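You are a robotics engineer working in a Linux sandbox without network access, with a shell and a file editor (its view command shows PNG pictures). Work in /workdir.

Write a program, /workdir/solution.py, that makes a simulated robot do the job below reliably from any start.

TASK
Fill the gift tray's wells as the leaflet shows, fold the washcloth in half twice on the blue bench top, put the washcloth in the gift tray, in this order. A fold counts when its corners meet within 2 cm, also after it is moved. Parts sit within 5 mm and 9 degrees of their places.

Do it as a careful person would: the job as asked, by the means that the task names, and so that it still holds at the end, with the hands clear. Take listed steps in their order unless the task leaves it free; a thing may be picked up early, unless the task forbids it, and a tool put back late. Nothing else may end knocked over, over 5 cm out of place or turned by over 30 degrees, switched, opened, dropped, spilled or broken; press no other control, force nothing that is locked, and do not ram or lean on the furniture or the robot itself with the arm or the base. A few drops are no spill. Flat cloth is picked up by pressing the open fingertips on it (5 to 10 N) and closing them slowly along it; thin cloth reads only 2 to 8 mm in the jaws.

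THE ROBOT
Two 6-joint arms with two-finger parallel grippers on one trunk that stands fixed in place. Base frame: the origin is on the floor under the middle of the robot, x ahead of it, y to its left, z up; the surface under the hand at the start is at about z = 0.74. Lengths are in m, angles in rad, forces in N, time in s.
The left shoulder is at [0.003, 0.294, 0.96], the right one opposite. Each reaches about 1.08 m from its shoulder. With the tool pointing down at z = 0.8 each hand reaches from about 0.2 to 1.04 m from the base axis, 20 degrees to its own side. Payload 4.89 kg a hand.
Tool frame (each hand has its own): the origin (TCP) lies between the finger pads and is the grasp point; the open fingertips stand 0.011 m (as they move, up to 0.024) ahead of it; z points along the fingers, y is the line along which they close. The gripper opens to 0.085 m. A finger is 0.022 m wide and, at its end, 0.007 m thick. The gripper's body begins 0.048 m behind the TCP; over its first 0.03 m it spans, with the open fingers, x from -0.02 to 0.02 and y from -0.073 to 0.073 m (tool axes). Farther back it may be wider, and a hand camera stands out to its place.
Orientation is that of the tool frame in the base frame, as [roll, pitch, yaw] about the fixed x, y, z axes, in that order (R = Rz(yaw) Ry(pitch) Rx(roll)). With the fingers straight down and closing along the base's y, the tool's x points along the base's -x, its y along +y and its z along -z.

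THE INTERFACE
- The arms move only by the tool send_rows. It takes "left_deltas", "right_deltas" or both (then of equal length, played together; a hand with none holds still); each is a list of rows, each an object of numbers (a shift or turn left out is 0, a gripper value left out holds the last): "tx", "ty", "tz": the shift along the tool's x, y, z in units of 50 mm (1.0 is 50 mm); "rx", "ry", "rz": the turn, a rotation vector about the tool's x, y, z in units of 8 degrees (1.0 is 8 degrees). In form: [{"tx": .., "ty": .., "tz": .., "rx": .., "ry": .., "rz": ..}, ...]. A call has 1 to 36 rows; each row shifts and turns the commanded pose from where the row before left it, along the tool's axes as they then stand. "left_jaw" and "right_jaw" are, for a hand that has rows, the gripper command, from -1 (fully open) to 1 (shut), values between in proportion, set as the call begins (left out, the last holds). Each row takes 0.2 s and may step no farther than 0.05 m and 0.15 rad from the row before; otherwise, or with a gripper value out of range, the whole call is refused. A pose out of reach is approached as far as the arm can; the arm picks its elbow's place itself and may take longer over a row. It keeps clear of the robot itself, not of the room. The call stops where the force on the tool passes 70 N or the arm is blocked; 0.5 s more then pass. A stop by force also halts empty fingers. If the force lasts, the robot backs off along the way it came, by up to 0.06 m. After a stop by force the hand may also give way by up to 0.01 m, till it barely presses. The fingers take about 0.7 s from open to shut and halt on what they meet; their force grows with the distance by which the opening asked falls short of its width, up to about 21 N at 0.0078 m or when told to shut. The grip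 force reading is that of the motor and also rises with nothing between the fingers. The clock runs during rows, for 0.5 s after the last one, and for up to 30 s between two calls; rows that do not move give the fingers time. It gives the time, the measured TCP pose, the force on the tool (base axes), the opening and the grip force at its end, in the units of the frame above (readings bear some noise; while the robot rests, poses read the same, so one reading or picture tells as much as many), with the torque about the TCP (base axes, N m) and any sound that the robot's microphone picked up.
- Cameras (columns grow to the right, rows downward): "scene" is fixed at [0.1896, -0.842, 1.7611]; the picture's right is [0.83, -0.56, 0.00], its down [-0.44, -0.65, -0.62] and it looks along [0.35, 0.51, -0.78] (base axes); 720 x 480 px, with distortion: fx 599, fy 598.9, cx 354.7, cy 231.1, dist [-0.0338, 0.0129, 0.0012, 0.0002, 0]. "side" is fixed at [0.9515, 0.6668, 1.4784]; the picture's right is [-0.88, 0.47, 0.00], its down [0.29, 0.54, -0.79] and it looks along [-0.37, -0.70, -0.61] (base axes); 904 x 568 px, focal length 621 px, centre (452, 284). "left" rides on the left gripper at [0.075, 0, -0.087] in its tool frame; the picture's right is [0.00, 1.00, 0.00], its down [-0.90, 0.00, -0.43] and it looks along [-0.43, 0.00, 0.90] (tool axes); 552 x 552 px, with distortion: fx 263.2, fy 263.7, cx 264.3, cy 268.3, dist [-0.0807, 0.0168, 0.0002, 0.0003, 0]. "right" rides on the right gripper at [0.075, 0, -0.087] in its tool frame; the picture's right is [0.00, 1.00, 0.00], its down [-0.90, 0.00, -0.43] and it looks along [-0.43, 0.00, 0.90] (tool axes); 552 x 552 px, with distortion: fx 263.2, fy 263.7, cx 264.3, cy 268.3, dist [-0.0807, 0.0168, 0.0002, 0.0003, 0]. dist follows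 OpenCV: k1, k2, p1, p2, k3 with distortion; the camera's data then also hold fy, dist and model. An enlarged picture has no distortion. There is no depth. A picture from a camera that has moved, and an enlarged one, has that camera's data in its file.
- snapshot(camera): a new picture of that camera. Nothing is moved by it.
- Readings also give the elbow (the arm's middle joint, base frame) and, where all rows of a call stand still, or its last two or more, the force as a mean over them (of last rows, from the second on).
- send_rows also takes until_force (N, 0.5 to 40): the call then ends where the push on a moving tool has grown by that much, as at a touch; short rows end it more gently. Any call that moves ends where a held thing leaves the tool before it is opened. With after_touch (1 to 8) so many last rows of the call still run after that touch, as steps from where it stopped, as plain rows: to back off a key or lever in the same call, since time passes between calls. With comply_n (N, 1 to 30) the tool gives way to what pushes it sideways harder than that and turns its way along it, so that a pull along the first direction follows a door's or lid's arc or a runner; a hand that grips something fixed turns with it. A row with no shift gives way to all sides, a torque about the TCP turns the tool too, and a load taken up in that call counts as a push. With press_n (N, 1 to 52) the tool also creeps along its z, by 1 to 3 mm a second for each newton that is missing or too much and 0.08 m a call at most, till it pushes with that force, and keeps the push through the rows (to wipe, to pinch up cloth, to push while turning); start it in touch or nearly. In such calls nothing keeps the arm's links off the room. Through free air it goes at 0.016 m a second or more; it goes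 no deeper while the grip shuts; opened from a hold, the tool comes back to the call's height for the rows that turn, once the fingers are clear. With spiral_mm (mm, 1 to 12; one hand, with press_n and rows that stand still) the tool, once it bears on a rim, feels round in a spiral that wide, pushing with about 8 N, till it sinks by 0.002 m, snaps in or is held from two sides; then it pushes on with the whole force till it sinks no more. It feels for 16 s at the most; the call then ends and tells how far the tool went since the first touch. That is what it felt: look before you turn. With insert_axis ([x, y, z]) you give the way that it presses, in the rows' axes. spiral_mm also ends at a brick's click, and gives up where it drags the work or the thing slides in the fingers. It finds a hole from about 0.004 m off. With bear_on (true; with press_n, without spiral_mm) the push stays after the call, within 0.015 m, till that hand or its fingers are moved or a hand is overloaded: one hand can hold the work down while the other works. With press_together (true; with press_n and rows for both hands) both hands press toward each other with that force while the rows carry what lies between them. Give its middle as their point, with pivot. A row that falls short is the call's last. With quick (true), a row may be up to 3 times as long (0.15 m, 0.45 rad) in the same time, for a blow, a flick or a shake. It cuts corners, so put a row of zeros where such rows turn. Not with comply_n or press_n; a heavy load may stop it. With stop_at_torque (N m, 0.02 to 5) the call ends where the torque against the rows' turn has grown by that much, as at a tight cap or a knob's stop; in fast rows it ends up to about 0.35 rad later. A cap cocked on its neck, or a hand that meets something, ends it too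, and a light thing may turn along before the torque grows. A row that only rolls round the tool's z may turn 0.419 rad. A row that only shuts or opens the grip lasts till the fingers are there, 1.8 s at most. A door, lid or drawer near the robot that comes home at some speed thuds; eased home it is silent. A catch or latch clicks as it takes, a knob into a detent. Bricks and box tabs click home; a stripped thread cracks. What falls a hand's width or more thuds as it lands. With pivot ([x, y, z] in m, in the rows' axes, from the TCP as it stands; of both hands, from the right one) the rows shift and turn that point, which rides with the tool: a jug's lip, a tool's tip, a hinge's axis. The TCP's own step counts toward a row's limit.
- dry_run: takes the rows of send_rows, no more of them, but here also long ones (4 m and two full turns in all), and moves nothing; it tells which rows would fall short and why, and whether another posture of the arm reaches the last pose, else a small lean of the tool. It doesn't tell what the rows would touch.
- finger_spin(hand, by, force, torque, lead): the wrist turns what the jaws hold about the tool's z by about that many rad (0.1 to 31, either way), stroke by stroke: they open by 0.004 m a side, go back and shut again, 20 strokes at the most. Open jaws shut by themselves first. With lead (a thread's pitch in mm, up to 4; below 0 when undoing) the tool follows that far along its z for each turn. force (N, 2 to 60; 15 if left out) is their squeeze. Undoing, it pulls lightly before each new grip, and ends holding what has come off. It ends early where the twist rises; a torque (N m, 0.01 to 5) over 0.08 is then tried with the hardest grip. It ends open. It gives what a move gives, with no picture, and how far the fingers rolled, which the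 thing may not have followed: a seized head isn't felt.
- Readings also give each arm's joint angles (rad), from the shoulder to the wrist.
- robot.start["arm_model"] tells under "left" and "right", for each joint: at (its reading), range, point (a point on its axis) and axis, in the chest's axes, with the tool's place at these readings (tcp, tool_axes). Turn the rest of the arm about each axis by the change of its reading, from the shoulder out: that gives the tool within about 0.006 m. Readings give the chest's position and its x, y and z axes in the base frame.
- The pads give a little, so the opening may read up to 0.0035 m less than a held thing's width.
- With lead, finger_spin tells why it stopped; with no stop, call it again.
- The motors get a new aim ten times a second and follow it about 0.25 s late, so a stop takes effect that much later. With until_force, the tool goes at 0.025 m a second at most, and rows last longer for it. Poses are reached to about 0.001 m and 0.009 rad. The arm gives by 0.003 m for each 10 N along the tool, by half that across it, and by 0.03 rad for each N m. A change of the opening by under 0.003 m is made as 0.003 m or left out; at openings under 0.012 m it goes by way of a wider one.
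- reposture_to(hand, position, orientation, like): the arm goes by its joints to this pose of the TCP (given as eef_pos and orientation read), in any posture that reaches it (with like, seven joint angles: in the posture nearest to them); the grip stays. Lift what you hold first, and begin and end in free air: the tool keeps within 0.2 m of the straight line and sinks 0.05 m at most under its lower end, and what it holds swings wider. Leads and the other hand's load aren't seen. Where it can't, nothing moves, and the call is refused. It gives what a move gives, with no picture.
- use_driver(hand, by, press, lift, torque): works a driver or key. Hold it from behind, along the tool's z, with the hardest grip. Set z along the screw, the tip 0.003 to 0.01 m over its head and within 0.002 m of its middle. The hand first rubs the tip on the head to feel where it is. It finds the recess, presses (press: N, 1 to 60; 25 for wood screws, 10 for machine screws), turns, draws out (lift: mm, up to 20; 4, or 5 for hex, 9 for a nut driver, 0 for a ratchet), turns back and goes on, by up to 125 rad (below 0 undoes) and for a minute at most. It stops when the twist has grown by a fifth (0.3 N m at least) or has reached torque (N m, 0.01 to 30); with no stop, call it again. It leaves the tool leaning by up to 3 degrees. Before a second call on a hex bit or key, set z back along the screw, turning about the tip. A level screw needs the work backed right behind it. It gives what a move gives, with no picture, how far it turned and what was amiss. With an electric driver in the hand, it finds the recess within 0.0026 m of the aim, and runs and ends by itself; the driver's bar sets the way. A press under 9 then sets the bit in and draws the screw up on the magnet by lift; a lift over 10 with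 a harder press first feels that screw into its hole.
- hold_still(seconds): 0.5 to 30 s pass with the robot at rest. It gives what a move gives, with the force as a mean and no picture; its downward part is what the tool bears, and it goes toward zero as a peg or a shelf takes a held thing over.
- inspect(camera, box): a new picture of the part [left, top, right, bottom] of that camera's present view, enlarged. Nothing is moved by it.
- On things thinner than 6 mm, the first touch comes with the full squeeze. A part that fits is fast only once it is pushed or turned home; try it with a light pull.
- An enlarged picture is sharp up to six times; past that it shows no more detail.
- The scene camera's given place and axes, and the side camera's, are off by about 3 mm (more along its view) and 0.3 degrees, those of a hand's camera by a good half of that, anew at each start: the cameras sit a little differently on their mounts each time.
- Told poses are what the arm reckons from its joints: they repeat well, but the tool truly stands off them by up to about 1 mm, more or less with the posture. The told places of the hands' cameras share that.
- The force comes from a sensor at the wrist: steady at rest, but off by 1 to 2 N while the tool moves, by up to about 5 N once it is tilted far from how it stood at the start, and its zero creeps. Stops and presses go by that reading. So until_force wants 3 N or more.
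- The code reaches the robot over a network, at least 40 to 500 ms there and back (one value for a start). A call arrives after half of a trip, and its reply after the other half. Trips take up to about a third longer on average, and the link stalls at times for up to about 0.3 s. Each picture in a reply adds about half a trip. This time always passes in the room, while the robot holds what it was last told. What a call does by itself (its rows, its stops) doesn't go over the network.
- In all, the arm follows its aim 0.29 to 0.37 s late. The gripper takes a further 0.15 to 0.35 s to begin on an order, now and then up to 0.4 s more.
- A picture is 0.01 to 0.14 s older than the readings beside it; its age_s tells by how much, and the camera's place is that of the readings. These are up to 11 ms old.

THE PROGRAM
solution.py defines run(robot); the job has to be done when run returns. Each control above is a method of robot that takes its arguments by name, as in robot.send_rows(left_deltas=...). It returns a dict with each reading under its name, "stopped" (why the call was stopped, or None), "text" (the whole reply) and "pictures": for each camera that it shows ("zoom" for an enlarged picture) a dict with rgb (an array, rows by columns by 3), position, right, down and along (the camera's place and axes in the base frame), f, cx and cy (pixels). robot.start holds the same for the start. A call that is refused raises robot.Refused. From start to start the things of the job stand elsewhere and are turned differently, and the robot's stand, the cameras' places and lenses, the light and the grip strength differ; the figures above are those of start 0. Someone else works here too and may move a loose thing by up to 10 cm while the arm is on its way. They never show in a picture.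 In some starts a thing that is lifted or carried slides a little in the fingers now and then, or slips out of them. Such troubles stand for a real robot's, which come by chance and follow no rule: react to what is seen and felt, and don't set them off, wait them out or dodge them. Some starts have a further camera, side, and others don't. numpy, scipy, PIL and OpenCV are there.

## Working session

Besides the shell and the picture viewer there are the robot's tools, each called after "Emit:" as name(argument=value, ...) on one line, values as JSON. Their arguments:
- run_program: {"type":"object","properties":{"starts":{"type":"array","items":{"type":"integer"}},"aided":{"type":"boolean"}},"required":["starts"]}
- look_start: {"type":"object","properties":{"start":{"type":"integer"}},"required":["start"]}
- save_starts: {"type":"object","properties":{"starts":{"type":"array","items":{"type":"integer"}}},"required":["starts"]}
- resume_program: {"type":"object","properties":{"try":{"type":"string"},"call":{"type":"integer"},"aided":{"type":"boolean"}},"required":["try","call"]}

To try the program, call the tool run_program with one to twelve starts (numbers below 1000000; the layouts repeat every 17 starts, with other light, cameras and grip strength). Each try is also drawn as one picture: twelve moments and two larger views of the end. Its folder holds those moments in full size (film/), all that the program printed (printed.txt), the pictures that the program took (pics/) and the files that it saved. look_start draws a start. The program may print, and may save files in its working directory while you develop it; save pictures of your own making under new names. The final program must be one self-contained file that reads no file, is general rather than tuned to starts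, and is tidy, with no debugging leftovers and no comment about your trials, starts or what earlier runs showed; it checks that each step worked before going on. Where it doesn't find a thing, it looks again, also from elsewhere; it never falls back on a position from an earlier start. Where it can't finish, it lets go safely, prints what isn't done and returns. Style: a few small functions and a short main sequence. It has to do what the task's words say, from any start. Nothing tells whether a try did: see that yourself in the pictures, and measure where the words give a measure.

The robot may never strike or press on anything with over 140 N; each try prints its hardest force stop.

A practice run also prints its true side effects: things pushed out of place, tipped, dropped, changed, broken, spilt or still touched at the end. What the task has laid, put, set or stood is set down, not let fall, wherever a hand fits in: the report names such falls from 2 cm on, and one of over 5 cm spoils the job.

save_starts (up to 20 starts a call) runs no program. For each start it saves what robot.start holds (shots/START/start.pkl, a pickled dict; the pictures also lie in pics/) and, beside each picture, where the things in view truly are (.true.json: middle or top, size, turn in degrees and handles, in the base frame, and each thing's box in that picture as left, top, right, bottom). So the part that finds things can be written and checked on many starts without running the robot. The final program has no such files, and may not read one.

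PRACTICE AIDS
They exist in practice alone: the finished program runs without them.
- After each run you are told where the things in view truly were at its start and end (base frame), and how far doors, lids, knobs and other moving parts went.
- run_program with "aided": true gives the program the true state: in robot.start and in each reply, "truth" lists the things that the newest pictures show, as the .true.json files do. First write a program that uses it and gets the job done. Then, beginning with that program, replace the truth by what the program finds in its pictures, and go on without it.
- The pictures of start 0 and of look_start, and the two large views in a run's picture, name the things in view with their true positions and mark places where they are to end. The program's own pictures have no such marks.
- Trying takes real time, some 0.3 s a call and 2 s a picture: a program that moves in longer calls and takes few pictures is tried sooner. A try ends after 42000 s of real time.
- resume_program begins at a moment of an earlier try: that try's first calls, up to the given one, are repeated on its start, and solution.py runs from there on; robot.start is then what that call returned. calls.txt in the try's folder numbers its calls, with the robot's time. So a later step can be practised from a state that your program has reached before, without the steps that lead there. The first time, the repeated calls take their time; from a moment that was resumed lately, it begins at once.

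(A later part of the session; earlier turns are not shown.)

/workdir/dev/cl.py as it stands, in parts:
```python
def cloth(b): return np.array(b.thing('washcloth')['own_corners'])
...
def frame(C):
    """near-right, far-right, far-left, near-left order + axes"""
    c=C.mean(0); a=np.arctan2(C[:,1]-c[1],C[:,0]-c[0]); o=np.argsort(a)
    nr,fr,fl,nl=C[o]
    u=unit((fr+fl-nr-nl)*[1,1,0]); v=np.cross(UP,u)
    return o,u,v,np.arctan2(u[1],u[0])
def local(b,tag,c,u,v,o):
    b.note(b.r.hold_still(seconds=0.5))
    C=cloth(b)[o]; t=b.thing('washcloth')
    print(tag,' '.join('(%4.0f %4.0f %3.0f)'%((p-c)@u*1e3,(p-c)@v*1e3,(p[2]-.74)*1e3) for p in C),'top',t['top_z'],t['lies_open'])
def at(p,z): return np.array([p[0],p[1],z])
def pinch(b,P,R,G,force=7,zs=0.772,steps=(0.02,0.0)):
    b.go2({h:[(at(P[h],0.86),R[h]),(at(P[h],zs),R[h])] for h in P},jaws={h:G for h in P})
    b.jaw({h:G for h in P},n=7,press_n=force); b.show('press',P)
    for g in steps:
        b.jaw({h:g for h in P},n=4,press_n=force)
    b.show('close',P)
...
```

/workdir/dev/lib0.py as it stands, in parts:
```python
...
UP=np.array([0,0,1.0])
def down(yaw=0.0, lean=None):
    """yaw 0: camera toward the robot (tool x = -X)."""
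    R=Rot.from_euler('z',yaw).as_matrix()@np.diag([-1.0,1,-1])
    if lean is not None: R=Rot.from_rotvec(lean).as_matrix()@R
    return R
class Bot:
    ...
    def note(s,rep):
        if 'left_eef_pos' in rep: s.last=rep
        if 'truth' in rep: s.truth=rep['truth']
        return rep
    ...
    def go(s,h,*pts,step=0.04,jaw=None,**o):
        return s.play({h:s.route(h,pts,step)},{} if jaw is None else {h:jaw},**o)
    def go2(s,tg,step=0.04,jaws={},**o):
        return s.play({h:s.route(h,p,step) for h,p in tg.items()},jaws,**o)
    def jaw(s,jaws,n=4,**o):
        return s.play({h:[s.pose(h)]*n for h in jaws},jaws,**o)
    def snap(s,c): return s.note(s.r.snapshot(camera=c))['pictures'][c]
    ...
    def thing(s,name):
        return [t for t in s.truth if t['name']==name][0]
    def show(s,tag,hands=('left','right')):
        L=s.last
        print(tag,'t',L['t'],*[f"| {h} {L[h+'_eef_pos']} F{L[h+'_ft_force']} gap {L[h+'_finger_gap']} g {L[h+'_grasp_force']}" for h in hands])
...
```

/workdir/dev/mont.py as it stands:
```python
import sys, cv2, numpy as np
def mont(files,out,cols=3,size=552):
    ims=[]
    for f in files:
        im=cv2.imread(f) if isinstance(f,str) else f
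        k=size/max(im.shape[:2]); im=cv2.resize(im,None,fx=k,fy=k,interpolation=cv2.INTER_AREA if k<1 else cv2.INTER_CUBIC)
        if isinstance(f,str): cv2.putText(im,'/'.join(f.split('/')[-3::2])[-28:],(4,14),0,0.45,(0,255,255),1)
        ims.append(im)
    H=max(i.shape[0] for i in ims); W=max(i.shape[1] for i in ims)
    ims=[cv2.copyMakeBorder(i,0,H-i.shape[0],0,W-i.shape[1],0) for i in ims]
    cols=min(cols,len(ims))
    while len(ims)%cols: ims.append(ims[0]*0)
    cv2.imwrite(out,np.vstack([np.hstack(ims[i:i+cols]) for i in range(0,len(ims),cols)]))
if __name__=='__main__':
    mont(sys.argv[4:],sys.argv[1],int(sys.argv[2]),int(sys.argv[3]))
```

Emit:
run_program(starts=[4,21], aided=true)

```text
start 4: the program ran to its end; ended at 67 s after 29 calls; force stops 0; side effects: none; picture: runs/006_start4/film.png
truly, at the start (base frame, m): gift tray middle [0.747, -0.436, 0.756], turned -83.0 degrees; shampoo miniature middle [0.529, 0.3, 0.784], turned -137.0 degrees; cologne miniature middle [0.714, 0.325, 0.784], turned 45.0 degrees; lotion miniature middle [0.569, 0.429, 0.784], turned -84.0 degrees; bath salt jar middle [0.608, 0.309, 0.766], turned -20.0 degrees; face cream jar middle [0.708, 0.516, 0.766], turned -34.0 degrees; body scrub jar middle [0.579, 0.492, 0.766], turned -85.0 degrees; washcloth middle [0.697, 0.028, 0.743], its own corners [[0.564, 0.171, 0.743], [0.554, -0.104, 0.743], [0.832, -0.116, 0.743], [0.843, 0.162, 0.744]], 100% lying open; blue bench top top [0.83, 0.05, 0.74], turned 90.0 degrees; gift tray top [0.685, -0.443, 0.745], turned -83.0 degrees
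truly, at the end (base frame, m): gift tray middle [0.747, -0.436, 0.756], turned -83.0 degrees; shampoo miniature middle [0.529, 0.3, 0.784], turned -137.0 degrees; cologne miniature middle [0.714, 0.325, 0.784], turned 45.0 degrees; lotion miniature middle [0.569, 0.429, 0.784], turned -84.0 degrees; bath salt jar middle [0.608, 0.309, 0.766], turned -20.0 degrees; face cream jar middle [0.708, 0.516, 0.766], turned -34.0 degrees; body scrub jar middle [0.579, 0.492, 0.766], turned -85.0 degrees; washcloth middle [0.639, -0.023, 0.752], its own corners [[0.576, -0.08, 0.764], [0.565, -0.088, 0.743], [0.579, -0.09, 0.752], [0.579, -0.094, 0.758]], 27% lying open; blue bench top top [0.83, 0.05, 0.74], turned 90.0 degrees; gift tray top [0.685, -0.443, 0.745], turned -83.0 degrees; leaflet middle [1.012, 0.084, 0.873], turned -100.0 degrees
/workdir/runs/006_start4 True 1798871012.2020447
press t 6.6 | left [0.8208, 0.1425, 0.7668] F[-1.9, 0.5, 7.2] gap 0.0305 g 0.5 | right [0.8111, -0.095, 0.7672] F[-0.9, -0.6, 6.7] gap 0.0307 g 0.5
close t 13.1 | left [0.8206, 0.1424, 0.7676] F[-0.2, -1.6, 7.1] gap 0.0075 g 21.4 | right [0.8112, -0.0948, 0.7677] F[1.0, 0.5, 7.7] gap 0.0035 g 12.7
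pinched (-128 -133   3) ( 121 -140   2) ( 131  137   3) (-121  144   3) top 0.753 0.96
end t 19.6 | left [0.6026, 0.1517, 0.7824] F[-0.1, -0.5, 0.9] gap 0.0073 g 20.3 | right [0.5921, -0.0878, 0.7808] F[0.4, 1.9, 0.7] gap 0.0027 g 10.7
end (-128 -133   3) ( -83 -138  18) ( -69  136  22) (-124  144   4) top 0.774 0.52
open (-128 -133   3) ( -66 -135  30) ( -99  128  41) (-123  144   3) top 0.781 0.52
away (-129 -134   3) (-108 -138  21) (-126  132  13) (-123  144   4) top 0.761 0.52
(array([0.69825, 0.02825, 0.74325]), array([ 0.99929004, -0.03767521,  0.        ]), array([ 0.03767521,  0.99929004, -0.        ]), array([1, 2, 3, 0]), np.float64(-0.037684126400510415))
press t 37.1 | right [0.6431, 0.1397, 0.7686] F[-1.2, -1.1, 9.5] gap 0.0405 g 1.4
close t 46.4 | right [0.6435, 0.14, 0.77] F[-0.4, 1.9, 9.5] gap 0.0065 g 18.6
pinched2 (-130 -119   3) (-110 -120  21) (-103  140  36) (-100  143  22) top 0.776 0.48
mid t 51.3 | right [0.639, 0.0456, 0.8441] F[0.3, 0.9, 0.5] gap 0.0047 g 33.6
mid (-130 -120   3) (-110 -120  21) (-112   47 106) (-104   56  90) top 0.846 0.33
end t 55.6 | right [0.6373, -0.0459, 0.7906] F[1.1, 0.9, 1.1] gap 0.0045 g 33.9
end (-129 -122   3) (-109 -122  21) (-112  -51  62) (-107  -36  46) top 0.802 0.27
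open (-129 -121   3) (-110 -122  20) (-120  -87  53) (-121  -74  55) top 0.8 0.27
away (-129 -121   3) (-115 -123  12) (-115 -127  18) (-118 -113  24) top 0.775 0.27
real 278.0764102935791

start 21: the program ran to its end; ended at 59 s after 29 calls; force stops 0; side effects: none; picture: runs/006_start21/film.png
truly, at the start (base frame, m): gift tray middle [0.747, -0.436, 0.756], turned -83.0 degrees; shampoo miniature middle [0.529, 0.3, 0.784], turned -137.0 degrees; cologne miniature middle [0.714, 0.325, 0.784], turned 45.0 degrees; lotion miniature middle [0.569, 0.429, 0.784], turned -84.0 degrees; bath salt jar middle [0.608, 0.309, 0.766], turned -20.0 degrees; face cream jar middle [0.708, 0.516, 0.766], turned -34.0 degrees; body scrub jar middle [0.579, 0.492, 0.766], turned -85.0 degrees; washcloth middle [0.697, 0.028, 0.743], its own corners [[0.564, 0.171, 0.743], [0.554, -0.104, 0.743], [0.832, -0.116, 0.743], [0.843, 0.162, 0.744]], 100% lying open; blue bench top top [0.83, 0.05, 0.74], turned 90.0 degrees; gift tray top [0.685, -0.443, 0.745], turned -83.0 degrees; leaflet middle [1.012, 0.084, 0.873], turned -100.0 degrees
truly, at the end (base frame, m): gift tray middle [0.747, -0.436, 0.756], turned -83.0 degrees; shampoo miniature middle [0.529, 0.3, 0.784], turned -137.0 degrees; cologne miniature middle [0.714, 0.325, 0.784], turned 45.0 degrees; lotion miniature middle [0.569, 0.429, 0.784], turned -84.0 degrees; bath salt jar middle [0.608, 0.309, 0.766], turned -20.0 degrees; face cream jar middle [0.708, 0.516, 0.766], turned -34.0 degrees; body scrub jar middle [0.579, 0.492, 0.766], turned -85.0 degrees; washcloth middle [0.642, -0.03, 0.753], its own corners [[0.567, -0.092, 0.76], [0.564, -0.089, 0.743], [0.583,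 -0.086, 0.749], [0.583, -0.1, 0.754]], 28% lying open; blue bench top top [0.83, 0.05, 0.74], turned 90.0 degrees; gift tray top [0.685, -0.443, 0.745], turned -83.0 degrees; leaflet middle [1.012, 0.084, 0.873], turned -100.0 degrees
/workdir/runs/006_start21 True 1798871011.9578261
press t 6.4 | left [0.8206, 0.1427, 0.7669] F[-1.2, 0.7, 7.0] gap 0.03 g 0.4 | right [0.8104, -0.0951, 0.7669] F[-0.4, 1.0, 7.3] gap 0.03 g 0.4
close t 12.8 | left [0.8205, 0.1421, 0.768] F[-0.8, -1.1, 6.3] gap 0.004 g 7.2 | right [0.8105, -0.0949, 0.7677] F[-0.1, 1.2, 7.3] gap 0.0048 g 4.4
pinched (-127 -139   3) ( 123 -140   2) ( 131  138   3) (-125  139   3) top 0.747 0.97
end t 19.0 | left [0.6018, 0.1501, 0.7808] F[-2.0, -1.4, -1.8] gap 0.0036 g 5.6 | right [0.592, -0.0866, 0.7813] F[-3.4, -0.9, 0.4] gap 0.0024 g 21.3
end (-128 -139   3) ( -83 -135  16) ( -73  139  22) (-129  139   3) top 0.772 0.53
open (-128 -139   3) ( -66 -133  32) ( -62  122  35) (-128  138   3) top 0.775 0.54
away (-128 -139   3) (-102 -135  21) (-120  130  11) (-128  139   4) top 0.761 0.54
(array([0.69825, 0.02825, 0.74325]), array([ 0.99929004, -0.03767521,  0.        ]), array([ 0.03767521,  0.99929004, -0.        ]), array([1, 2, 3, 0]), np.float64(-0.037684126400510415))
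press t 36.7 | right [0.6459, 0.1355, 0.7679] F[-0.7, 0.2, 10.0] gap 0.0412 g 1.4
close t 41.0 | right [0.6465, 0.1346, 0.77] F[-0.1, -2.4, 10.2] gap 0.008 g 21.0
pinched2 (-130 -120   3) (-104 -116  21) (-112  129  18) (-114  148   6) top 0.767 0.49
mid t 45.4 | right [0.6424, 0.0412, 0.8445] F[1.1, 0.9, 0.6] gap 0.0076 g 19.6
mid (-130 -120   3) (-104 -116  21) (-118   23  81) (-129   30  61) top 0.839 0.32
end t 49.2 | right [0.6391, -0.0516, 0.7913] F[2.1, 1.5, 1.9] gap 0.0076 g 19.5
end (-130 -122   3) (-104 -118  21) (-118  -64  37) (-130  -49  26) top 0.798 0.26
open (-130 -122   3) (-107 -117  19) (-117  -68  38) (-128  -44  31) top 0.794 0.26
away (-130 -122   3) (-111 -119   9) (-110 -133  14) (-127 -125  20) top 0.777 0.28
real 210.41877222061157
```

```bash
cd /workdir;  python3 dev/mont.py dev/m.png 4 400 $(ls runs/00[67]*/pics/*.png | grep -v 000_); head -3 runs/00[67]*/printed.txt
```

```text
==> runs/006_start21/printed.txt <==
/workdir/runs/006_start21 True 1798871011.9578261
press t 6.4 | left [0.8206, 0.1427, 0.7669] F[-1.2, 0.7, 7.0] gap 0.03 g 0.4 | right [0.8104, -0.0951, 0.7669] F[-0.4, 1.0, 7.3] gap 0.03 g 0.4
close t 12.8 | left [0.8205, 0.1421, 0.768] F[-0.8, -1.1, 6.3] gap 0.004 g 7.2 | right [0.8105, -0.0949, 0.7677] F[-0.1, 1.2, 7.3] gap 0.0048 g 4.4

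==> runs/006_start4/printed.txt <==
/workdir/runs/006_start4 True 1798871012.2020447
press t 6.6 | left [0.8208, 0.1425, 0.7668] F[-1.9, 0.5, 7.2] gap 0.0305 g 0.5 | right [0.8111, -0.095, 0.7672] F[-0.9, -0.6, 6.7] gap 0.0307 g 0.5
close t 13.1 | left [0.8206, 0.1424, 0.7676] F[-0.2, -1.6, 7.1] gap 0.0075 g 21.4 | right [0.8112, -0.0948, 0.7677] F[1.0, 0.5, 7.7] gap 0.0035 g 12.7
```

View /workdir/dev/m.png

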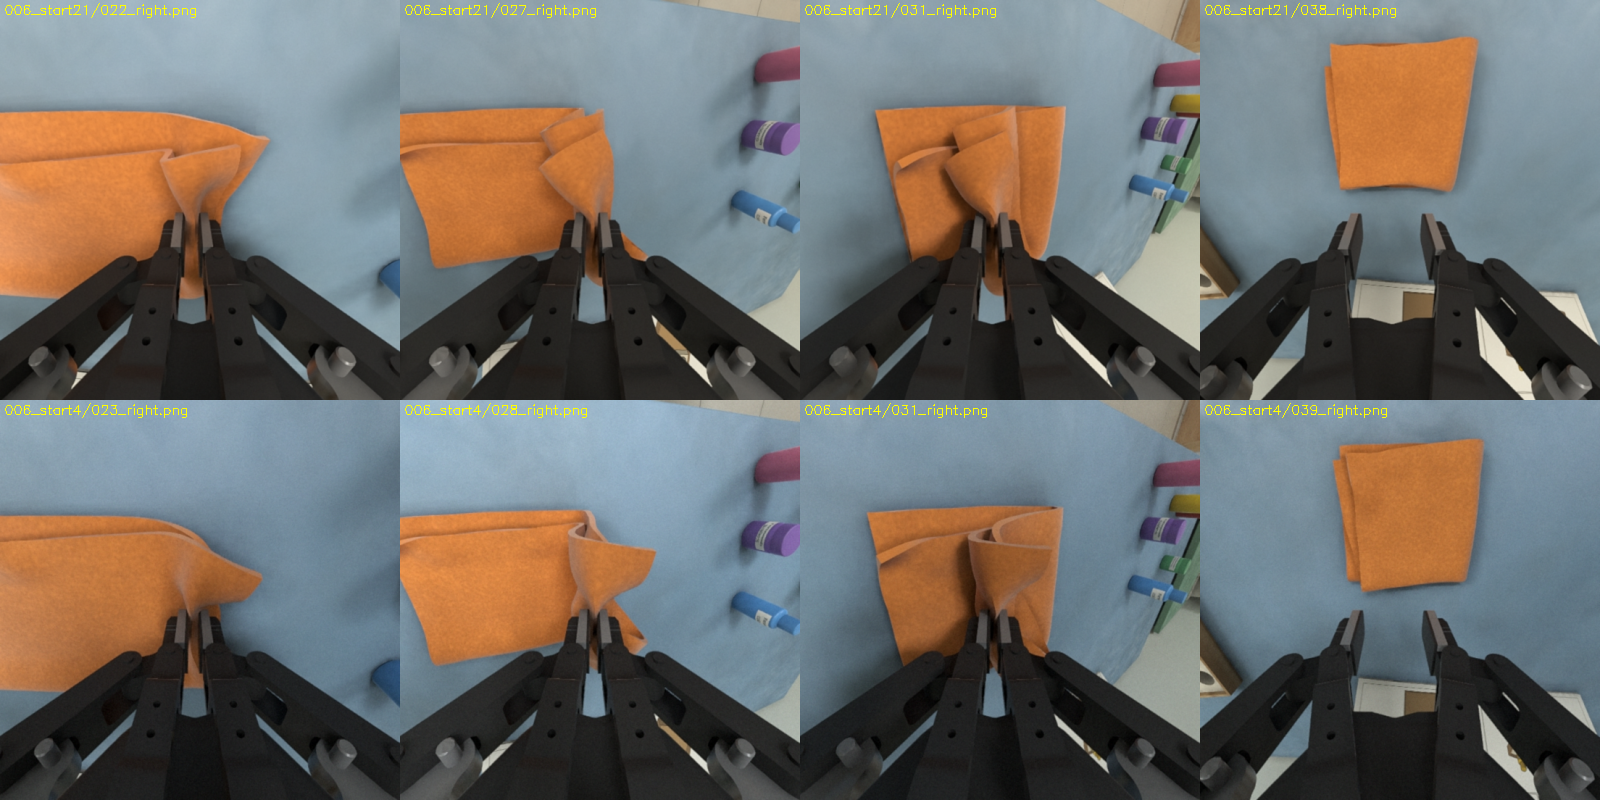

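```bash
cd /workdir; cat > dev/e5.py <<'E'
import os, sys
def fold1(b,G,d,ins,land,lean=0.6,zend=0.02):
    C=cloth(b); o,u,v,yaw=frame(C); nr,fr,fl,nl=C[o]; c=C.mean(0)
    R={'left':down(yaw-np.pi/2),'right':down(yaw+np.pi/2)}
    P={'left':fl-d*u-ins*v,'right':fr-d*u+ins*v}
    pinch(b,P,R,G,steps=(G*0.55,0.0))
    local(b,'pinched',c,u,v,o)
    nr,fr,fl,nl=cloth(b)[o]
    S={h:b.pose(h)[0]-0.024*UP for h in P}
    T={'left':nl-ins*v+land*u,'right':nr+ins*v+land*u}
    def pose(h,s,z,l):
        Q=Rot.from_rotvec(-v*l).as_matrix()@R[h]
        tip=S[h]+(T[h]-S[h])*[1,1,0]*s+UP*z
        return tip-0.024*Q[:,2],Q
    way=[(0.05,0.03,0),(0.25,0.07,0.15*lean),(0.53,0.085,0.5*lean),(0.8,0.06,0.85*lean),(1,zend,lean)]
    b.go2({h:[pose(h,*w) for w in way] for h in P},step=0.02); b.show('end'); local(b,'end',c,u,v,o)
    b.jaw({h:G for h in P})
    b.go2({h:[pose(h,1.25,0.045,lean),pose(h,1.25,0.15,0.3)] for h in P},step=0.025); local(b,'FOLD1',c,u,v,o)
    b.go2({'left':[([0.55,0.45,1.0],down(-1.57))],'right':[([0.68,0.0,0.92],down(0))]})
    b.snap('right')
    return c,u,v,o,yaw
def fold2(b,c,u,v,o,yaw,G=0.04,d=0.03,mid=0.066,force=10,land=0.05):
    h='right'
    nr,fr,fl,nl=cloth(b)[o]
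    R=down(yaw)
    P=nl+mid*u-d*v
    pinch(b,{h:P},{h:R},G,force,zs=0.778,steps=(G*0.6,0.0))
    local(b,'pinched2',c,u,v,o)
    S=b.pose(h)[0]-0.024*UP
    nr,fr,fl,nl=cloth(b)[o]
    T=nr+mid*u+land*v
    def pose(s,z,lean):
        Q=Rot.from_rotvec(u*lean).as_matrix()@R
        tip=S+(T-S)*[1,1,0]*s+UP*z
        return tip-0.024*Q[:,2],Q
    b.go(h,*[pose(*w) for w in [(0.05,0.03,0),(0.25,0.065,0.1),(0.5,0.08,0.3),(0.78,0.06,0.5),(1,0.025,0.6)]],step=0.02); b.show('end',[h]); local(b,'end',c,u,v,o)
    b.jaw({h:G})
    b.go(h,pose(1.3,0.06,0.6),pose(1.3,0.15,0.3),step=0.025); local(b,'FOLD2',c,u,v,o)
    b.go(h,(at(c+0.0*u-0.07*v,0.88),R)); b.snap(h)
def spread(b,tag):
    b.note(b.r.hold_still(seconds=0.5)); C=cloth(b); 
    D=C[:,None]-C[None]
    print(tag,'flat %.0f 3d %.0f'%(np.linalg.norm(D[...,:2],axis=2).max()*1e3,np.linalg.norm(D,axis=2).max()*1e3),np.round((C-C.mean(0))*1e3).astype(int).tolist(),b.thing('washcloth')['top_z'],b.thing('washcloth')['centre'])
def carry(b,c,u,v,o,yaw,G,turn,off,force=10):
    h='right'
    spread(b,'SPREAD2')
    m=np.array(b.thing('washcloth')['centre'])
    tray=[t for t in b.truth if t['name']=='gift tray' and 'top' in t][0]
    R=down(yaw+turn); sh=off[0]*u+off[1]*v
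    pinch(b,{h:m+sh},{h:R},G,force,zs=0.785,steps=[g for g in (0.065,0.045,0.025) if g<G-0.005]+[0.0])
    b.snap(h); local(b,'pinched3',c,u,v,o)
    z=b.pose(h)[0][2]
    dy=(np.radians(tray['yaw'])-yaw+np.pi/4)%(np.pi/2)-np.pi/4
    Q=down(yaw+turn+dy); T=np.array(tray['top'])+Rot.from_euler('z',dy).apply(sh)
    b.go(h,(at(m+sh,z+0.12),R),step=0.02); local(b,'lifted',c,u,v,o); b.snap(h)
    b.go(h,(at(T,z+0.12),Q),step=0.03)
    b.go(h,(at(T,z+0.012),Q),step=0.015); b.show('down',[h]); spread(b,'low')
    b.jaw({h:G}); 
    b.go(h,(at(T+[0.05,0,0],0.9),down(0)) if 0 else (at(T,0.9),Q),step=0.025); spread(b,'SPREAD3'); b.snap(h)
V=[ (dict(G=.03,d=.022,ins=.02,land=.032), dict(), dict(G=.06,turn=0,off=(0,0))),
    (dict(G=.03,d=.022,ins=.045,land=.032), dict(mid=.05), dict(G=.06,turn=1.57,off=(0,0))),
    (dict(G=.03,d=.035,ins=.045,land=.045), dict(d=.04,land=.06), dict(G=.085,turn=0,off=(0,0))),
    (dict(G=.03,d=.013,ins=.02,land=.025), dict(d=.02,land=.04), dict(G=.085,turn=1.57,off=(0,0))),
    (dict(G=.04,d=.028,ins=.035,land=.043), dict(G=.05,d=.035,land=.06), dict(G=.06,turn=0,off=(-.025,-.02))),
    (dict(G=.03,d=.013,ins=.045,land=.025), dict(G=.05,d=.025,land=.05), dict(G=.06,turn=-0.785,off=(0,0))),
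]
def run(robot):
    k=(int(os.getcwd().split('start')[-1])//17)%len(V)
    sys.stdout=open('log.txt','w',buffering=1)
    b=Bot(robot); t0=time.time(); print(V[k],t0)
    a=fold1(b,**V[k][0])
    fold2(b,*a,**V[k][1])
    carry(b,*a,**V[k][2])
    print('real',time.time()-t0)
E
cat dev/lib0.py dev/cl.py dev/e5.py > solution.py
```

```text
(no output)
```

Emit:
run_program(starts=[4,21,38,55,72,89], aided=true)

```text
start 4: the program ran to its end; ended at 91 s after 42 calls; force stops 0; side effects: none; picture: runs/007_start4/film.png
truly, at the start (base frame, m): gift tray middle [0.747, -0.436, 0.756], turned -83.0 degrees; shampoo miniature middle [0.529, 0.3, 0.784], turned -137.0 degrees; cologne miniature middle [0.714, 0.325, 0.784], turned 45.0 degrees; lotion miniature middle [0.569, 0.429, 0.784], turned -84.0 degrees; bath salt jar middle [0.608, 0.309, 0.766], turned -20.0 degrees; face cream jar middle [0.708, 0.516, 0.766], turned -34.0 degrees; body scrub jar middle [0.579, 0.492, 0.766], turned -85.0 degrees; washcloth middle [0.697, 0.028, 0.743], its own corners [[0.564, 0.171, 0.743], [0.554, -0.104, 0.743], [0.832, -0.116, 0.743], [0.843, 0.162, 0.744]], 100% lying open; blue bench top top [0.83, 0.05, 0.74], turned 90.0 degrees; gift tray top [0.685, -0.443, 0.745], turned -83.0 degrees
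truly, at the end (base frame, m): gift tray middle [0.747, -0.436, 0.756], turned -83.0 degrees; shampoo miniature middle [0.529, 0.3, 0.784], turned -137.0 degrees; cologne miniature middle [0.714, 0.325, 0.784], turned 45.0 degrees; lotion miniature middle [0.569, 0.429, 0.784], turned -84.0 degrees; bath salt jar middle [0.608, 0.309, 0.766], turned -20.0 degrees; face cream jar middle [0.708, 0.516, 0.766], turned -34.0 degrees; body scrub jar middle [0.579, 0.492, 0.766], turned -85.0 degrees; washcloth middle [0.683, -0.443, 0.766], its own corners [[0.621, -0.497, 0.771], [0.624, -0.48, 0.748], [0.627, -0.492, 0.751], [0.631, -0.514, 0.75]], 20% lying open; blue bench top top [0.83, 0.05, 0.74], turned 90.0 degrees; gift tray top [0.684, -0.443, 0.745], turned -83.0 degrees

start 21: the program ran to its end; ended at 89 s after 42 calls; force stops 0; side effects: none; picture: runs/007_start21/film.png
truly, at the start (base frame, m): gift tray middle [0.747, -0.436, 0.756], turned -83.0 degrees; shampoo miniature middle [0.529, 0.3, 0.784], turned -137.0 degrees; cologne miniature middle [0.714, 0.325, 0.784], turned 45.0 degrees; lotion miniature middle [0.569, 0.429, 0.784], turned -84.0 degrees; bath salt jar middle [0.608, 0.309, 0.766], turned -20.0 degrees; face cream jar middle [0.708, 0.516, 0.766], turned -34.0 degrees; body scrub jar middle [0.579, 0.492, 0.766], turned -85.0 degrees; washcloth middle [0.697, 0.028, 0.743], its own corners [[0.564, 0.171, 0.743], [0.554, -0.104, 0.743], [0.832, -0.116, 0.743], [0.843, 0.162, 0.744]], 100% lying open; blue bench top top [0.83, 0.05, 0.74], turned 90.0 degrees; gift tray top [0.685, -0.443, 0.745], turned -83.0 degrees; leaflet middle [1.012, 0.084, 0.873], turned -100.0 degrees
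truly, at the end (base frame, m): gift tray middle [0.747, -0.436, 0.756], turned -83.0 degrees; shampoo miniature middle [0.529, 0.3, 0.784], turned -137.0 degrees; cologne miniature middle [0.714, 0.325, 0.784], turned 45.0 degrees; lotion miniature middle [0.569, 0.429, 0.784], turned -84.0 degrees; bath salt jar middle [0.608, 0.309, 0.766], turned -20.0 degrees; face cream jar middle [0.708, 0.516, 0.766], turned -34.0 degrees; body scrub jar middle [0.579, 0.492, 0.766], turned -85.0 degrees; washcloth middle [0.677, -0.443, 0.763], its own corners [[0.633, -0.507, 0.764], [0.685, -0.506, 0.748], [0.645, -0.523, 0.748], [0.642, -0.526, 0.755]], 23% lying open; blue bench top top [0.83, 0.05, 0.74], turned 90.0 degrees; gift tray top [0.685, -0.443, 0.745], turned -83.0 degrees

start 38: the program ran to its end; ended at 101 s after 43 calls; force stops 0; side effects: none; picture: runs/007_start38/film.png
truly, at the start (base frame, m): gift tray middle [0.746, -0.436, 0.756], turned -83.0 degrees; shampoo miniature middle [0.529, 0.299, 0.784], turned -137.0 degrees; cologne miniature middle [0.714, 0.324, 0.784], turned 45.0 degrees; lotion miniature middle [0.57, 0.429, 0.784], turned -84.0 degrees; bath salt jar middle [0.608, 0.308, 0.766], turned -20.0 degrees; face cream jar middle [0.708, 0.516, 0.766], turned -34.0 degrees; body scrub jar middle [0.58, 0.492, 0.766], turned -85.0 degrees; washcloth middle [0.697, 0.028, 0.743], its own corners [[0.564, 0.17, 0.743], [0.554, -0.105, 0.743], [0.831, -0.116, 0.743], [0.843, 0.161, 0.744]], 100% lying open; blue bench top top [0.83, 0.05, 0.74], turned 90.0 degrees; gift tray top [0.684, -0.443, 0.745], turned -83.0 degrees
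truly, at the end (base frame, m): gift tray middle [0.746, -0.436, 0.756], turned -83.0 degrees; shampoo miniature middle [0.529, 0.299, 0.784], turned -137.0 degrees; cologne miniature middle [0.714, 0.324, 0.784], turned 45.0 degrees; lotion miniature middle [0.57, 0.429, 0.784], turned -84.0 degrees; bath salt jar middle [0.608, 0.308, 0.766], turned -20.0 degrees; face cream jar middle [0.708, 0.516, 0.766], turned -34.0 degrees; body scrub jar middle [0.58, 0.492, 0.766], turned -85.0 degrees; washcloth middle [0.684, -0.455, 0.768], its own corners [[0.62, -0.515, 0.774], [0.62, -0.45, 0.748], [0.629, -0.529, 0.763], [0.692, -0.515, 0.752]], 20% lying open; blue bench top top [0.83, 0.05, 0.74], turned 90.0 degrees; gift tray top [0.684, -0.443, 0.745], turned -83.0 degrees

start 55: the program ran to its end; ended at 95 s after 43 calls; force stops 0; side effects: none; picture: runs/007_start55/film.png
truly, at the start (base frame, m): gift tray middle [0.746, -0.436, 0.756], turned -83.0 degrees; shampoo miniature middle [0.529, 0.299, 0.784], turned -137.0 degrees; cologne miniature middle [0.714, 0.324, 0.784], turned 45.0 degrees; lotion miniature middle [0.57, 0.429, 0.784], turned -84.0 degrees; bath salt jar middle [0.608, 0.308, 0.766], turned -20.0 degrees; face cream jar middle [0.708, 0.516, 0.766], turned -34.0 degrees; body scrub jar middle [0.58, 0.492, 0.766], turned -85.0 degrees; washcloth middle [0.697, 0.028, 0.743], its own corners [[0.564, 0.17, 0.743], [0.554, -0.105, 0.743], [0.831, -0.116, 0.743], [0.843, 0.161, 0.744]], 100% lying open; blue bench top top [0.83, 0.05, 0.74], turned 90.0 degrees; gift tray top [0.684, -0.443, 0.745], turned -83.0 degrees; leaflet middle [1.012, 0.084, 0.873], turned -100.0 degrees
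truly, at the end (base frame, m): gift tray middle [0.746, -0.436, 0.756], turned -83.0 degrees; shampoo miniature middle [0.529, 0.299, 0.784], turned -137.0 degrees; cologne miniature middle [0.714, 0.324, 0.784], turned 45.0 degrees; lotion miniature middle [0.57, 0.429, 0.784], turned -84.0 degrees; bath salt jar middle [0.608, 0.308, 0.766], turned -20.0 degrees; face cream jar middle [0.708, 0.516, 0.766], turned -34.0 degrees; body scrub jar middle [0.58, 0.492, 0.766], turned -85.0 degrees; washcloth middle [0.689, -0.439, 0.765], its own corners [[0.647, -0.502, 0.76], [0.686, -0.506, 0.748], [0.653, -0.511, 0.748], [0.654, -0.522, 0.754]], 22% lying open; blue bench top top [0.83, 0.05, 0.74], turned 90.0 degrees; gift tray top [0.684, -0.443, 0.745], turned -83.0 degrees

start 72: the program ran to its end; ended at 80 s after 42 calls; force stops 0; side effects: none; picture: runs/007_start72/film.png
truly, at the start (base frame, m): gift tray middle [0.746, -0.436, 0.756], turned -83.0 degrees; shampoo miniature middle [0.529, 0.299, 0.784], turned -137.0 degrees; cologne miniature middle [0.714, 0.324, 0.784], turned 45.0 degrees; lotion miniature middle [0.57, 0.429, 0.784], turned -84.0 degrees; bath salt jar middle [0.608, 0.308, 0.766], turned -20.0 degrees; face cream jar middle [0.708, 0.516, 0.766], turned -34.0 degrees; body scrub jar middle [0.58, 0.492, 0.766], turned -85.0 degrees; washcloth middle [0.697, 0.028, 0.743], its own corners [[0.564, 0.17, 0.743], [0.554, -0.105, 0.743], [0.831, -0.116, 0.743], [0.843, 0.161, 0.744]], 100% lying open; blue bench top top [0.83, 0.05, 0.74], turned 90.0 degrees; gift tray top [0.684, -0.443, 0.745], turned -83.0 degrees
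truly, at the end (base frame, m): gift tray middle [0.746, -0.436, 0.756], turned -83.0 degrees; shampoo miniature middle [0.529, 0.299, 0.784], turned -137.0 degrees; cologne miniature middle [0.714, 0.324, 0.784], turned 45.0 degrees; lotion miniature middle [0.57, 0.429, 0.784], turned -84.0 degrees; bath salt jar middle [0.608, 0.308, 0.766], turned -20.0 degrees; face cream jar middle [0.708, 0.516, 0.766], turned -34.0 degrees; body scrub jar middle [0.58, 0.492, 0.766], turned -85.0 degrees; washcloth middle [0.684, -0.457, 0.767], its own corners [[0.619, -0.497, 0.766], [0.615, -0.493, 0.748], [0.67, -0.508, 0.757], [0.673, -0.508, 0.764]], 19% lying open; blue bench top top [0.83, 0.05, 0.74], turned 90.0 degrees; gift tray top [0.684, -0.443, 0.745], turned -83.0 degrees

start 89: the program ran to its end; ended at 83 s after 42 calls; force stops 0; side effects: none; picture: runs/007_start89/film.png
truly, at the start (base frame, m): gift tray middle [0.746, -0.436, 0.756], turned -83.0 degrees; shampoo miniature middle [0.529, 0.299, 0.784], turned -137.0 degrees; cologne miniature middle [0.714, 0.324, 0.784], turned 45.0 degrees; lotion miniature middle [0.57, 0.429, 0.784], turned -84.0 degrees; bath salt jar middle [0.608, 0.308, 0.766], turned -20.0 degrees; face cream jar middle [0.708, 0.516, 0.766], turned -34.0 degrees; body scrub jar middle [0.58, 0.492, 0.766], turned -85.0 degrees; washcloth middle [0.697, 0.028, 0.743], its own corners [[0.564, 0.17, 0.743], [0.554, -0.105, 0.743], [0.831, -0.116, 0.743], [0.843, 0.161, 0.744]], 100% lying open; blue bench top top [0.83, 0.05, 0.74], turned 90.0 degrees; gift tray top [0.684, -0.443, 0.745], turned -83.0 degrees
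truly, at the end (base frame, m): gift tray middle [0.746, -0.436, 0.756], turned -83.0 degrees; shampoo miniature middle [0.529, 0.299, 0.784], turned -137.0 degrees; cologne miniature middle [0.714, 0.324, 0.784], turned 45.0 degrees; lotion miniature middle [0.57, 0.429, 0.784], turned -84.0 degrees; bath salt jar middle [0.608, 0.308, 0.766], turned -20.0 degrees; face cream jar middle [0.708, 0.516, 0.766], turned -34.0 degrees; body scrub jar middle [0.58, 0.492, 0.766], turned -85.0 degrees; washcloth middle [0.663, -0.401, 0.761], its own corners [[0.64, -0.503, 0.771], [0.579, -0.298, 0.744], [0.574, -0.318, 0.743], [0.665, -0.471, 0.748]], 39% lying open; blue bench top top [0.83, 0.05, 0.74], turned 90.0 degrees; gift tray top [0.684, -0.443, 0.745], turned -83.0 degrees
```

```bash
cd /workdir; for s in 4 21 38 55 72 89; do echo == $s; grep -v '^press\|^end t' runs/007_start$s/log.txt | sed 's/F\[[^]]*\]//g;s/\(left\|right\) \[[^]]*\]//g'; done; python3 dev/mont.py dev/m.png 5 320 $(for s in 4 21 38 55 72 89; do ls runs/007_start$s/pics/*.png | grep -v 000_; done)
```

```text
== 4
({'G': 0.03, 'd': 0.022, 'ins': 0.02, 'land': 0.032}, {}, {'G': 0.06, 'turn': 0, 'off': (0, 0)}) 1798871443.974073
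close t 15.6 |   gap 0.0055 g 5.8 |   gap 0.0047 g 5.2
pinched (-127 -134   3) ( 123 -140   2) ( 131  136   3) (-122  144   3) top 0.75 0.96
end (-126 -134   3) ( -91 -131  16) ( -77  145  22) (-130  143   3) top 0.767 0.52
FOLD1 (-126 -134   3) (-115 -129  20) (-130  140  12) (-130  143   4) top 0.76 0.52
close t 43.5 |   gap 0.0075 g 32.1
pinched2 (-128 -115   3) (-117 -110  20) (-112  147  29) (-112  150  17) top 0.774 0.48
end (-127 -120   3) (-116 -115  20) (-123  -45  48) (-124  -38  36) top 0.788 0.26
FOLD2 (-127 -120   3) (-121 -115  10) (-123 -130  15) (-131 -109  24) top 0.773 0.28
SPREAD2 flat 22 3d 24 [[-5, 9, 11], [-1, -2, -10], [5, 3, -3], [2, -12, 2]] 0.773 [0.634, -0.022, 0.752]
close t 70.2 |   gap 0.0152 g 31.6
pinched3 (-117 -112   3) (-113 -103  10) (-112 -117  19) (-118 -102  22) top 0.786 0.21
lifted (-125  -75  63) (-121  -87  95) (-126  -99  89) (-126  -98 123) top 0.894 0.15
down t 82.5 |   gap 0.0145 g 28.1
low flat 26 3d 26 [[0, -2, 15], [-1, 10, -7], [-2, 8, -1], [3, -16, -6]] 0.801 [0.685, -0.443, 0.764]
SPREAD3 flat 35 3d 35 [[-5, -1, 16], [-2, 16, -7], [1, 4, -4], [5, -18, -5]] 0.797 [0.683, -0.443, 0.766]
real 425.53084325790405
== 21
({'G': 0.03, 'd': 0.022, 'ins': 0.045, 'land': 0.032}, {'mid': 0.05}, {'G': 0.06, 'turn': 1.57, 'off': (0, 0)}) 1798871441.649994
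close t 15.2 |   gap 0.0064 g 2.9 |   gap 0.0036 g 21.5
pinched (-128 -139   3) ( 126 -131  21) ( 135  132  12) (-127  139   3) top 0.768 0.94
end (-128 -140   3) (-108 -120  39) ( -69  132  22) (-136  138   4) top 0.779 0.53
FOLD1 (-128 -140   3) (-126 -137  12) (-138  132  10) (-135  138   3) top 0.759 0.53
close t 41.3 |   gap 0.0072 g 16.9
pinched2 (-133 -126   3) (-131 -122  12) (-117  132  33) (-125  119  23) top 0.778 0.47
end (-127 -139   3) (-125 -136  12) (-131  -70  48) (-129  -79  40) top 0.793 0.27
FOLD2 (-127 -139   3) (-125 -136  10) (-126 -141  17) (-130 -116  22) top 0.77 0.27
SPREAD2 flat 25 3d 30 [[-2, 17, 9], [0, -6, -10], [2, -3, -3], [1, -8, 4]] 0.77 [0.626, -0.031, 0.752]
close t 70.2 |   gap 0.016 g 19.9
pinched3 (-120 -133   3) (-118 -130  10) (-118 -133  19) (-119 -108  27) top 0.782 0.21
lifted ( -74 -130  60) ( -82 -133  85) ( -94 -138  95) (-105 -117 102) top 0.895 0.15
down t 81.3 |   gap 0.0148 g 18.5
low flat 47 3d 54 [[-12, 14, 14], [33, 0, -12], [-10, -5, -6], [-10, -7, 5]] 0.796 [0.682, -0.442, 0.764]
SPREAD3 flat 52 3d 54 [[-18, 9, 10], [34, 10, -6], [-6, -7, -6], [-9, -10, 1]] 0.787 [0.677, -0.443, 0.763]
real 416.69068908691406
== 38
({'G': 0.03, 'd': 0.035, 'ins': 0.045, 'land': 0.045}, {'d': 0.04, 'land': 0.06}, {'G': 0.085, 'turn': 0, 'off': (0, 0)}) 1798871443.0990682
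close t 16.2 |   gap 0.0032 g 36.1 |   gap 0.0056 g 4.5
pinched (-128 -133   3) ( 124 -133  18) ( 138  133   7) (-120  144   3) top 0.767 0.93
end (-124 -133   3) ( -72 -131  23) ( -43  142  23) (-128  144   3) top 0.776 0.49
FOLD1 (-124 -133   3) ( -87 -129  32) ( -36  139  17) (-128  144   4) top 0.772 0.49
close t 44.8 |   gap 0.0092 g 35.4
pinched2 (-125 -121   3) ( -74 -118  23) ( -44  130  14) (-122  142   3) top 0.767 0.46
end (-126 -125   3) (-112 -119  31) ( -34  -41  39) (-108   -6  38) top 0.788 0.26
FOLD2 (-129 -117   3) (-118 -111  29) ( -32  -87  50) (-114   -6  35) top 0.801 0.26
SPREAD2 flat 115 3d 117 [[-13, 75, 6], [-32, -36, -26], [-21, -30, 0], [66, -9, 21]] 0.801 [0.644, -0.013, 0.757]
close t 77.6 |   gap 0.0223 g 34.9
pinched3 (-124 -118   3) (-103 -109  26) ( -30  -60  23) (-108  -12  50) top 0.804 0.2
lifted (-119  -61  44) ( -94 -105 118) ( -31  -60 137) (-109  -14 165) top 0.918 0.13
down t 91.0 |   gap 0.0208 g 29.2
low flat 92 3d 96 [[-24, 37, 25], [-27, 12, -25], [-6, -53, -3], [58, 3, 1]] 0.826 [0.683, -0.446, 0.773]
SPREAD3 flat 97 3d 97 [[-20, -13, 15], [-20, 52, -11], [-11, -27, 4], [52, -13, -7]] 0.799 [0.684, -0.455, 0.768]
real 577.3935949802399
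== 55
({'G': 0.03, 'd': 0.013, 'ins': 0.02, 'land': 0.025}, {'d': 0.02, 'land': 0.04}, {'G': 0.085, 'turn': 1.57, 'off': (0, 0)}) 1798871444.857118
close t 15.4 |   gap 0.0048 g 9.1 |   gap 0.0041 g 33.9
pinched (-127 -135   3) ( 126 -138   3) ( 131  137   4) (-123  142   3) top 0.756 0.96
end (-130 -135   3) (-102 -135  20) ( -94  142  20) (-124  142   4) top 0.77 0.51
FOLD1 (-130 -135   3) (-131 -133  19) (-124  143  17) (-124  143   4) top 0.759 0.51
close t 42.5 |   gap 0.0089 g 33.4
pinched2 (-130 -118   3) (-130 -115  19) (-113  154  17) (-110  153   7) top 0.764 0.48
end (-130 -125   3) (-131 -122  17) (-126  -67  49) (-124  -65  42) top 0.791 0.26
FOLD2 (-130 -125   3) (-133 -122  12) (-129 -127  18) (-130 -106  26) top 0.77 0.26
SPREAD2 flat 21 3d 30 [[0, 14, 11], [0, -5, -12], [-2, -2, -3], [1, -7, 3]] 0.77 [0.63, -0.025, 0.752]
close t 75.0 |   gap 0.0196 g 32.4
pinched3 (-107 -117   3) (-110 -115  11) (-112 -119  17) (-110  -97  23) top 0.793 0.16
lifted ( -71 -118  81) ( -87 -120  93) ( -92 -126 102) ( -99 -104 109) top 0.906 0.13
down t 87.4 |   gap 0.0192 g 30.8
low flat 38 3d 40 [[-10, 12, 7], [26, 0, -4], [-8, -2, -4], [-6, -9, 1]] 0.804 [0.684, -0.442, 0.767]
SPREAD3 flat 39 3d 41 [[-13, 8, 7], [26, 4, -5], [-7, -1, -5], [-6, -12, 1]] 0.793 [0.689, -0.439, 0.765]
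real 451.3330292701721
== 72
({'G': 0.04, 'd': 0.028, 'ins': 0.035, 'land': 0.043}, {'G': 0.05, 'd': 0.035, 'land': 0.06}, {'G': 0.06, 'turn': 0, 'off': (-0.025, -0.02)}) 1798871445.0224488
close t 12.1 |   gap 0.0041 g 42.0 |   gap 0.0041 g 42.1
pinched (-123 -137   3) ( 126 -137   3) ( 130  135   3) (-121  140   3) top 0.759 0.92
end (-127 -137   3) ( -68 -137  16) ( -59  138  18) (-125  140   4) top 0.772 0.52
FOLD1 (-127 -137   3) ( -64 -136  20) ( -59  136  19) (-125  140   4) top 0.772 0.52
close t 36.9 |   gap 0.0107 g 40.0
pinched2 (-129 -116   3) ( -65 -116  20) ( -57  122   6) (-107  145  18) top 0.771 0.47
end (-126 -122   3) ( -75 -122  24) ( -66  -42  32) (-120  -14  41) top 0.795 0.26
FOLD2 (-133 -111   3) ( -81 -115  15) ( -78 -113  19) (-133  -90  10) top 0.777 0.26
SPREAD2 flat 60 3d 60 [[-26, 18, -2], [-27, -3, -9], [25, -9, 3], [28, -7, 7]] 0.777 [0.635, -0.017, 0.755]
close t 61.6 |   gap 0.0203 g 38.8
pinched3 (-130  -93   3) ( -80  -91  10) ( -76  -89  11) (-136  -82  24) top 0.782 0.21
lifted (-128  -75  93) ( -80  -86 109) ( -78  -87 115) (-137  -81 140) top 0.897 0.14
down t 72.5 |   gap 0.0191 g 33.7
low flat 60 3d 62 [[-32, -1, 16], [-20, -1, -14], [25, 0, -3], [28, 2, 1]] 0.798 [0.684, -0.455, 0.765]
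SPREAD3 flat 60 3d 62 [[-25, 5, 7], [-29, 9, -11], [26, -6, -2], [29, -6, 5]] 0.796 [0.684, -0.457, 0.767]
real 446.90076208114624
== 89
({'G': 0.03, 'd': 0.013, 'ins': 0.045, 'land': 0.025}, {'G': 0.05, 'd': 0.025, 'land': 0.05}, {'G': 0.06, 'turn': -0.785, 'off': (0, 0)}) 1798871444.6053157
close t 14.8 |   gap 0.0045 g 24.2 |   gap 0.0067 g 2.8
pinched (-128 -136   3) ( 142 -133   3) ( 148  128   3) (-123  141   3) top 0.755 0.97
end (-131 -136   3) ( -95 -135  27) ( -80  132  30) (-123  141   3) top 0.771 0.51
FOLD1 (-131 -136   3) (-132 -135  17) (-124  140  16) (-123  141   4) top 0.758 0.51
close t 40.7 |   gap 0.0092 g 22.5
pinched2 (-132 -116   3) (-132 -115  17) (-107  154  12) (-103  153   3) top 0.763 0.47
end (-132 -118   3) (-133 -117  16) (-126  -54  51) (-119  -43  45) top 0.791 0.27
FOLD2 (-132 -122   3) (-134 -121  14) (-135 -111  18) (-133  -92  26) top 0.771 0.28
SPREAD2 flat 30 3d 38 [[1, 20, 11], [1, -10, -12], [-1, -9, -1], [-2, 1, 3]] 0.771 [0.63, -0.02, 0.752]
close t 66.3 |   gap 0.0095 g 23.5
pinched3 (-112 -107   3) (-115 -106  14) (-114  -97  18) (-105  -77  30) top 0.777 0.21
lifted (-138 -108   3) (-140 -108  13) ( -74  -52  51) ( -99  -65  85) top 0.885 0.18
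down t 76.9 |   gap 0.0088 g 22.6
low flat 193 3d 194 [[29, -93, 17], [-40, 87, -7], [-45, 67, -8], [57, -62, -3]] 0.797 [0.664, -0.395, 0.762]
SPREAD3 flat 214 3d 216 [[26, -106, 19], [-35, 99, -8], [-40, 79, -9], [51, -74, -4]] 0.79 [0.663, -0.401, 0.761]
real 380.7208354473114
```

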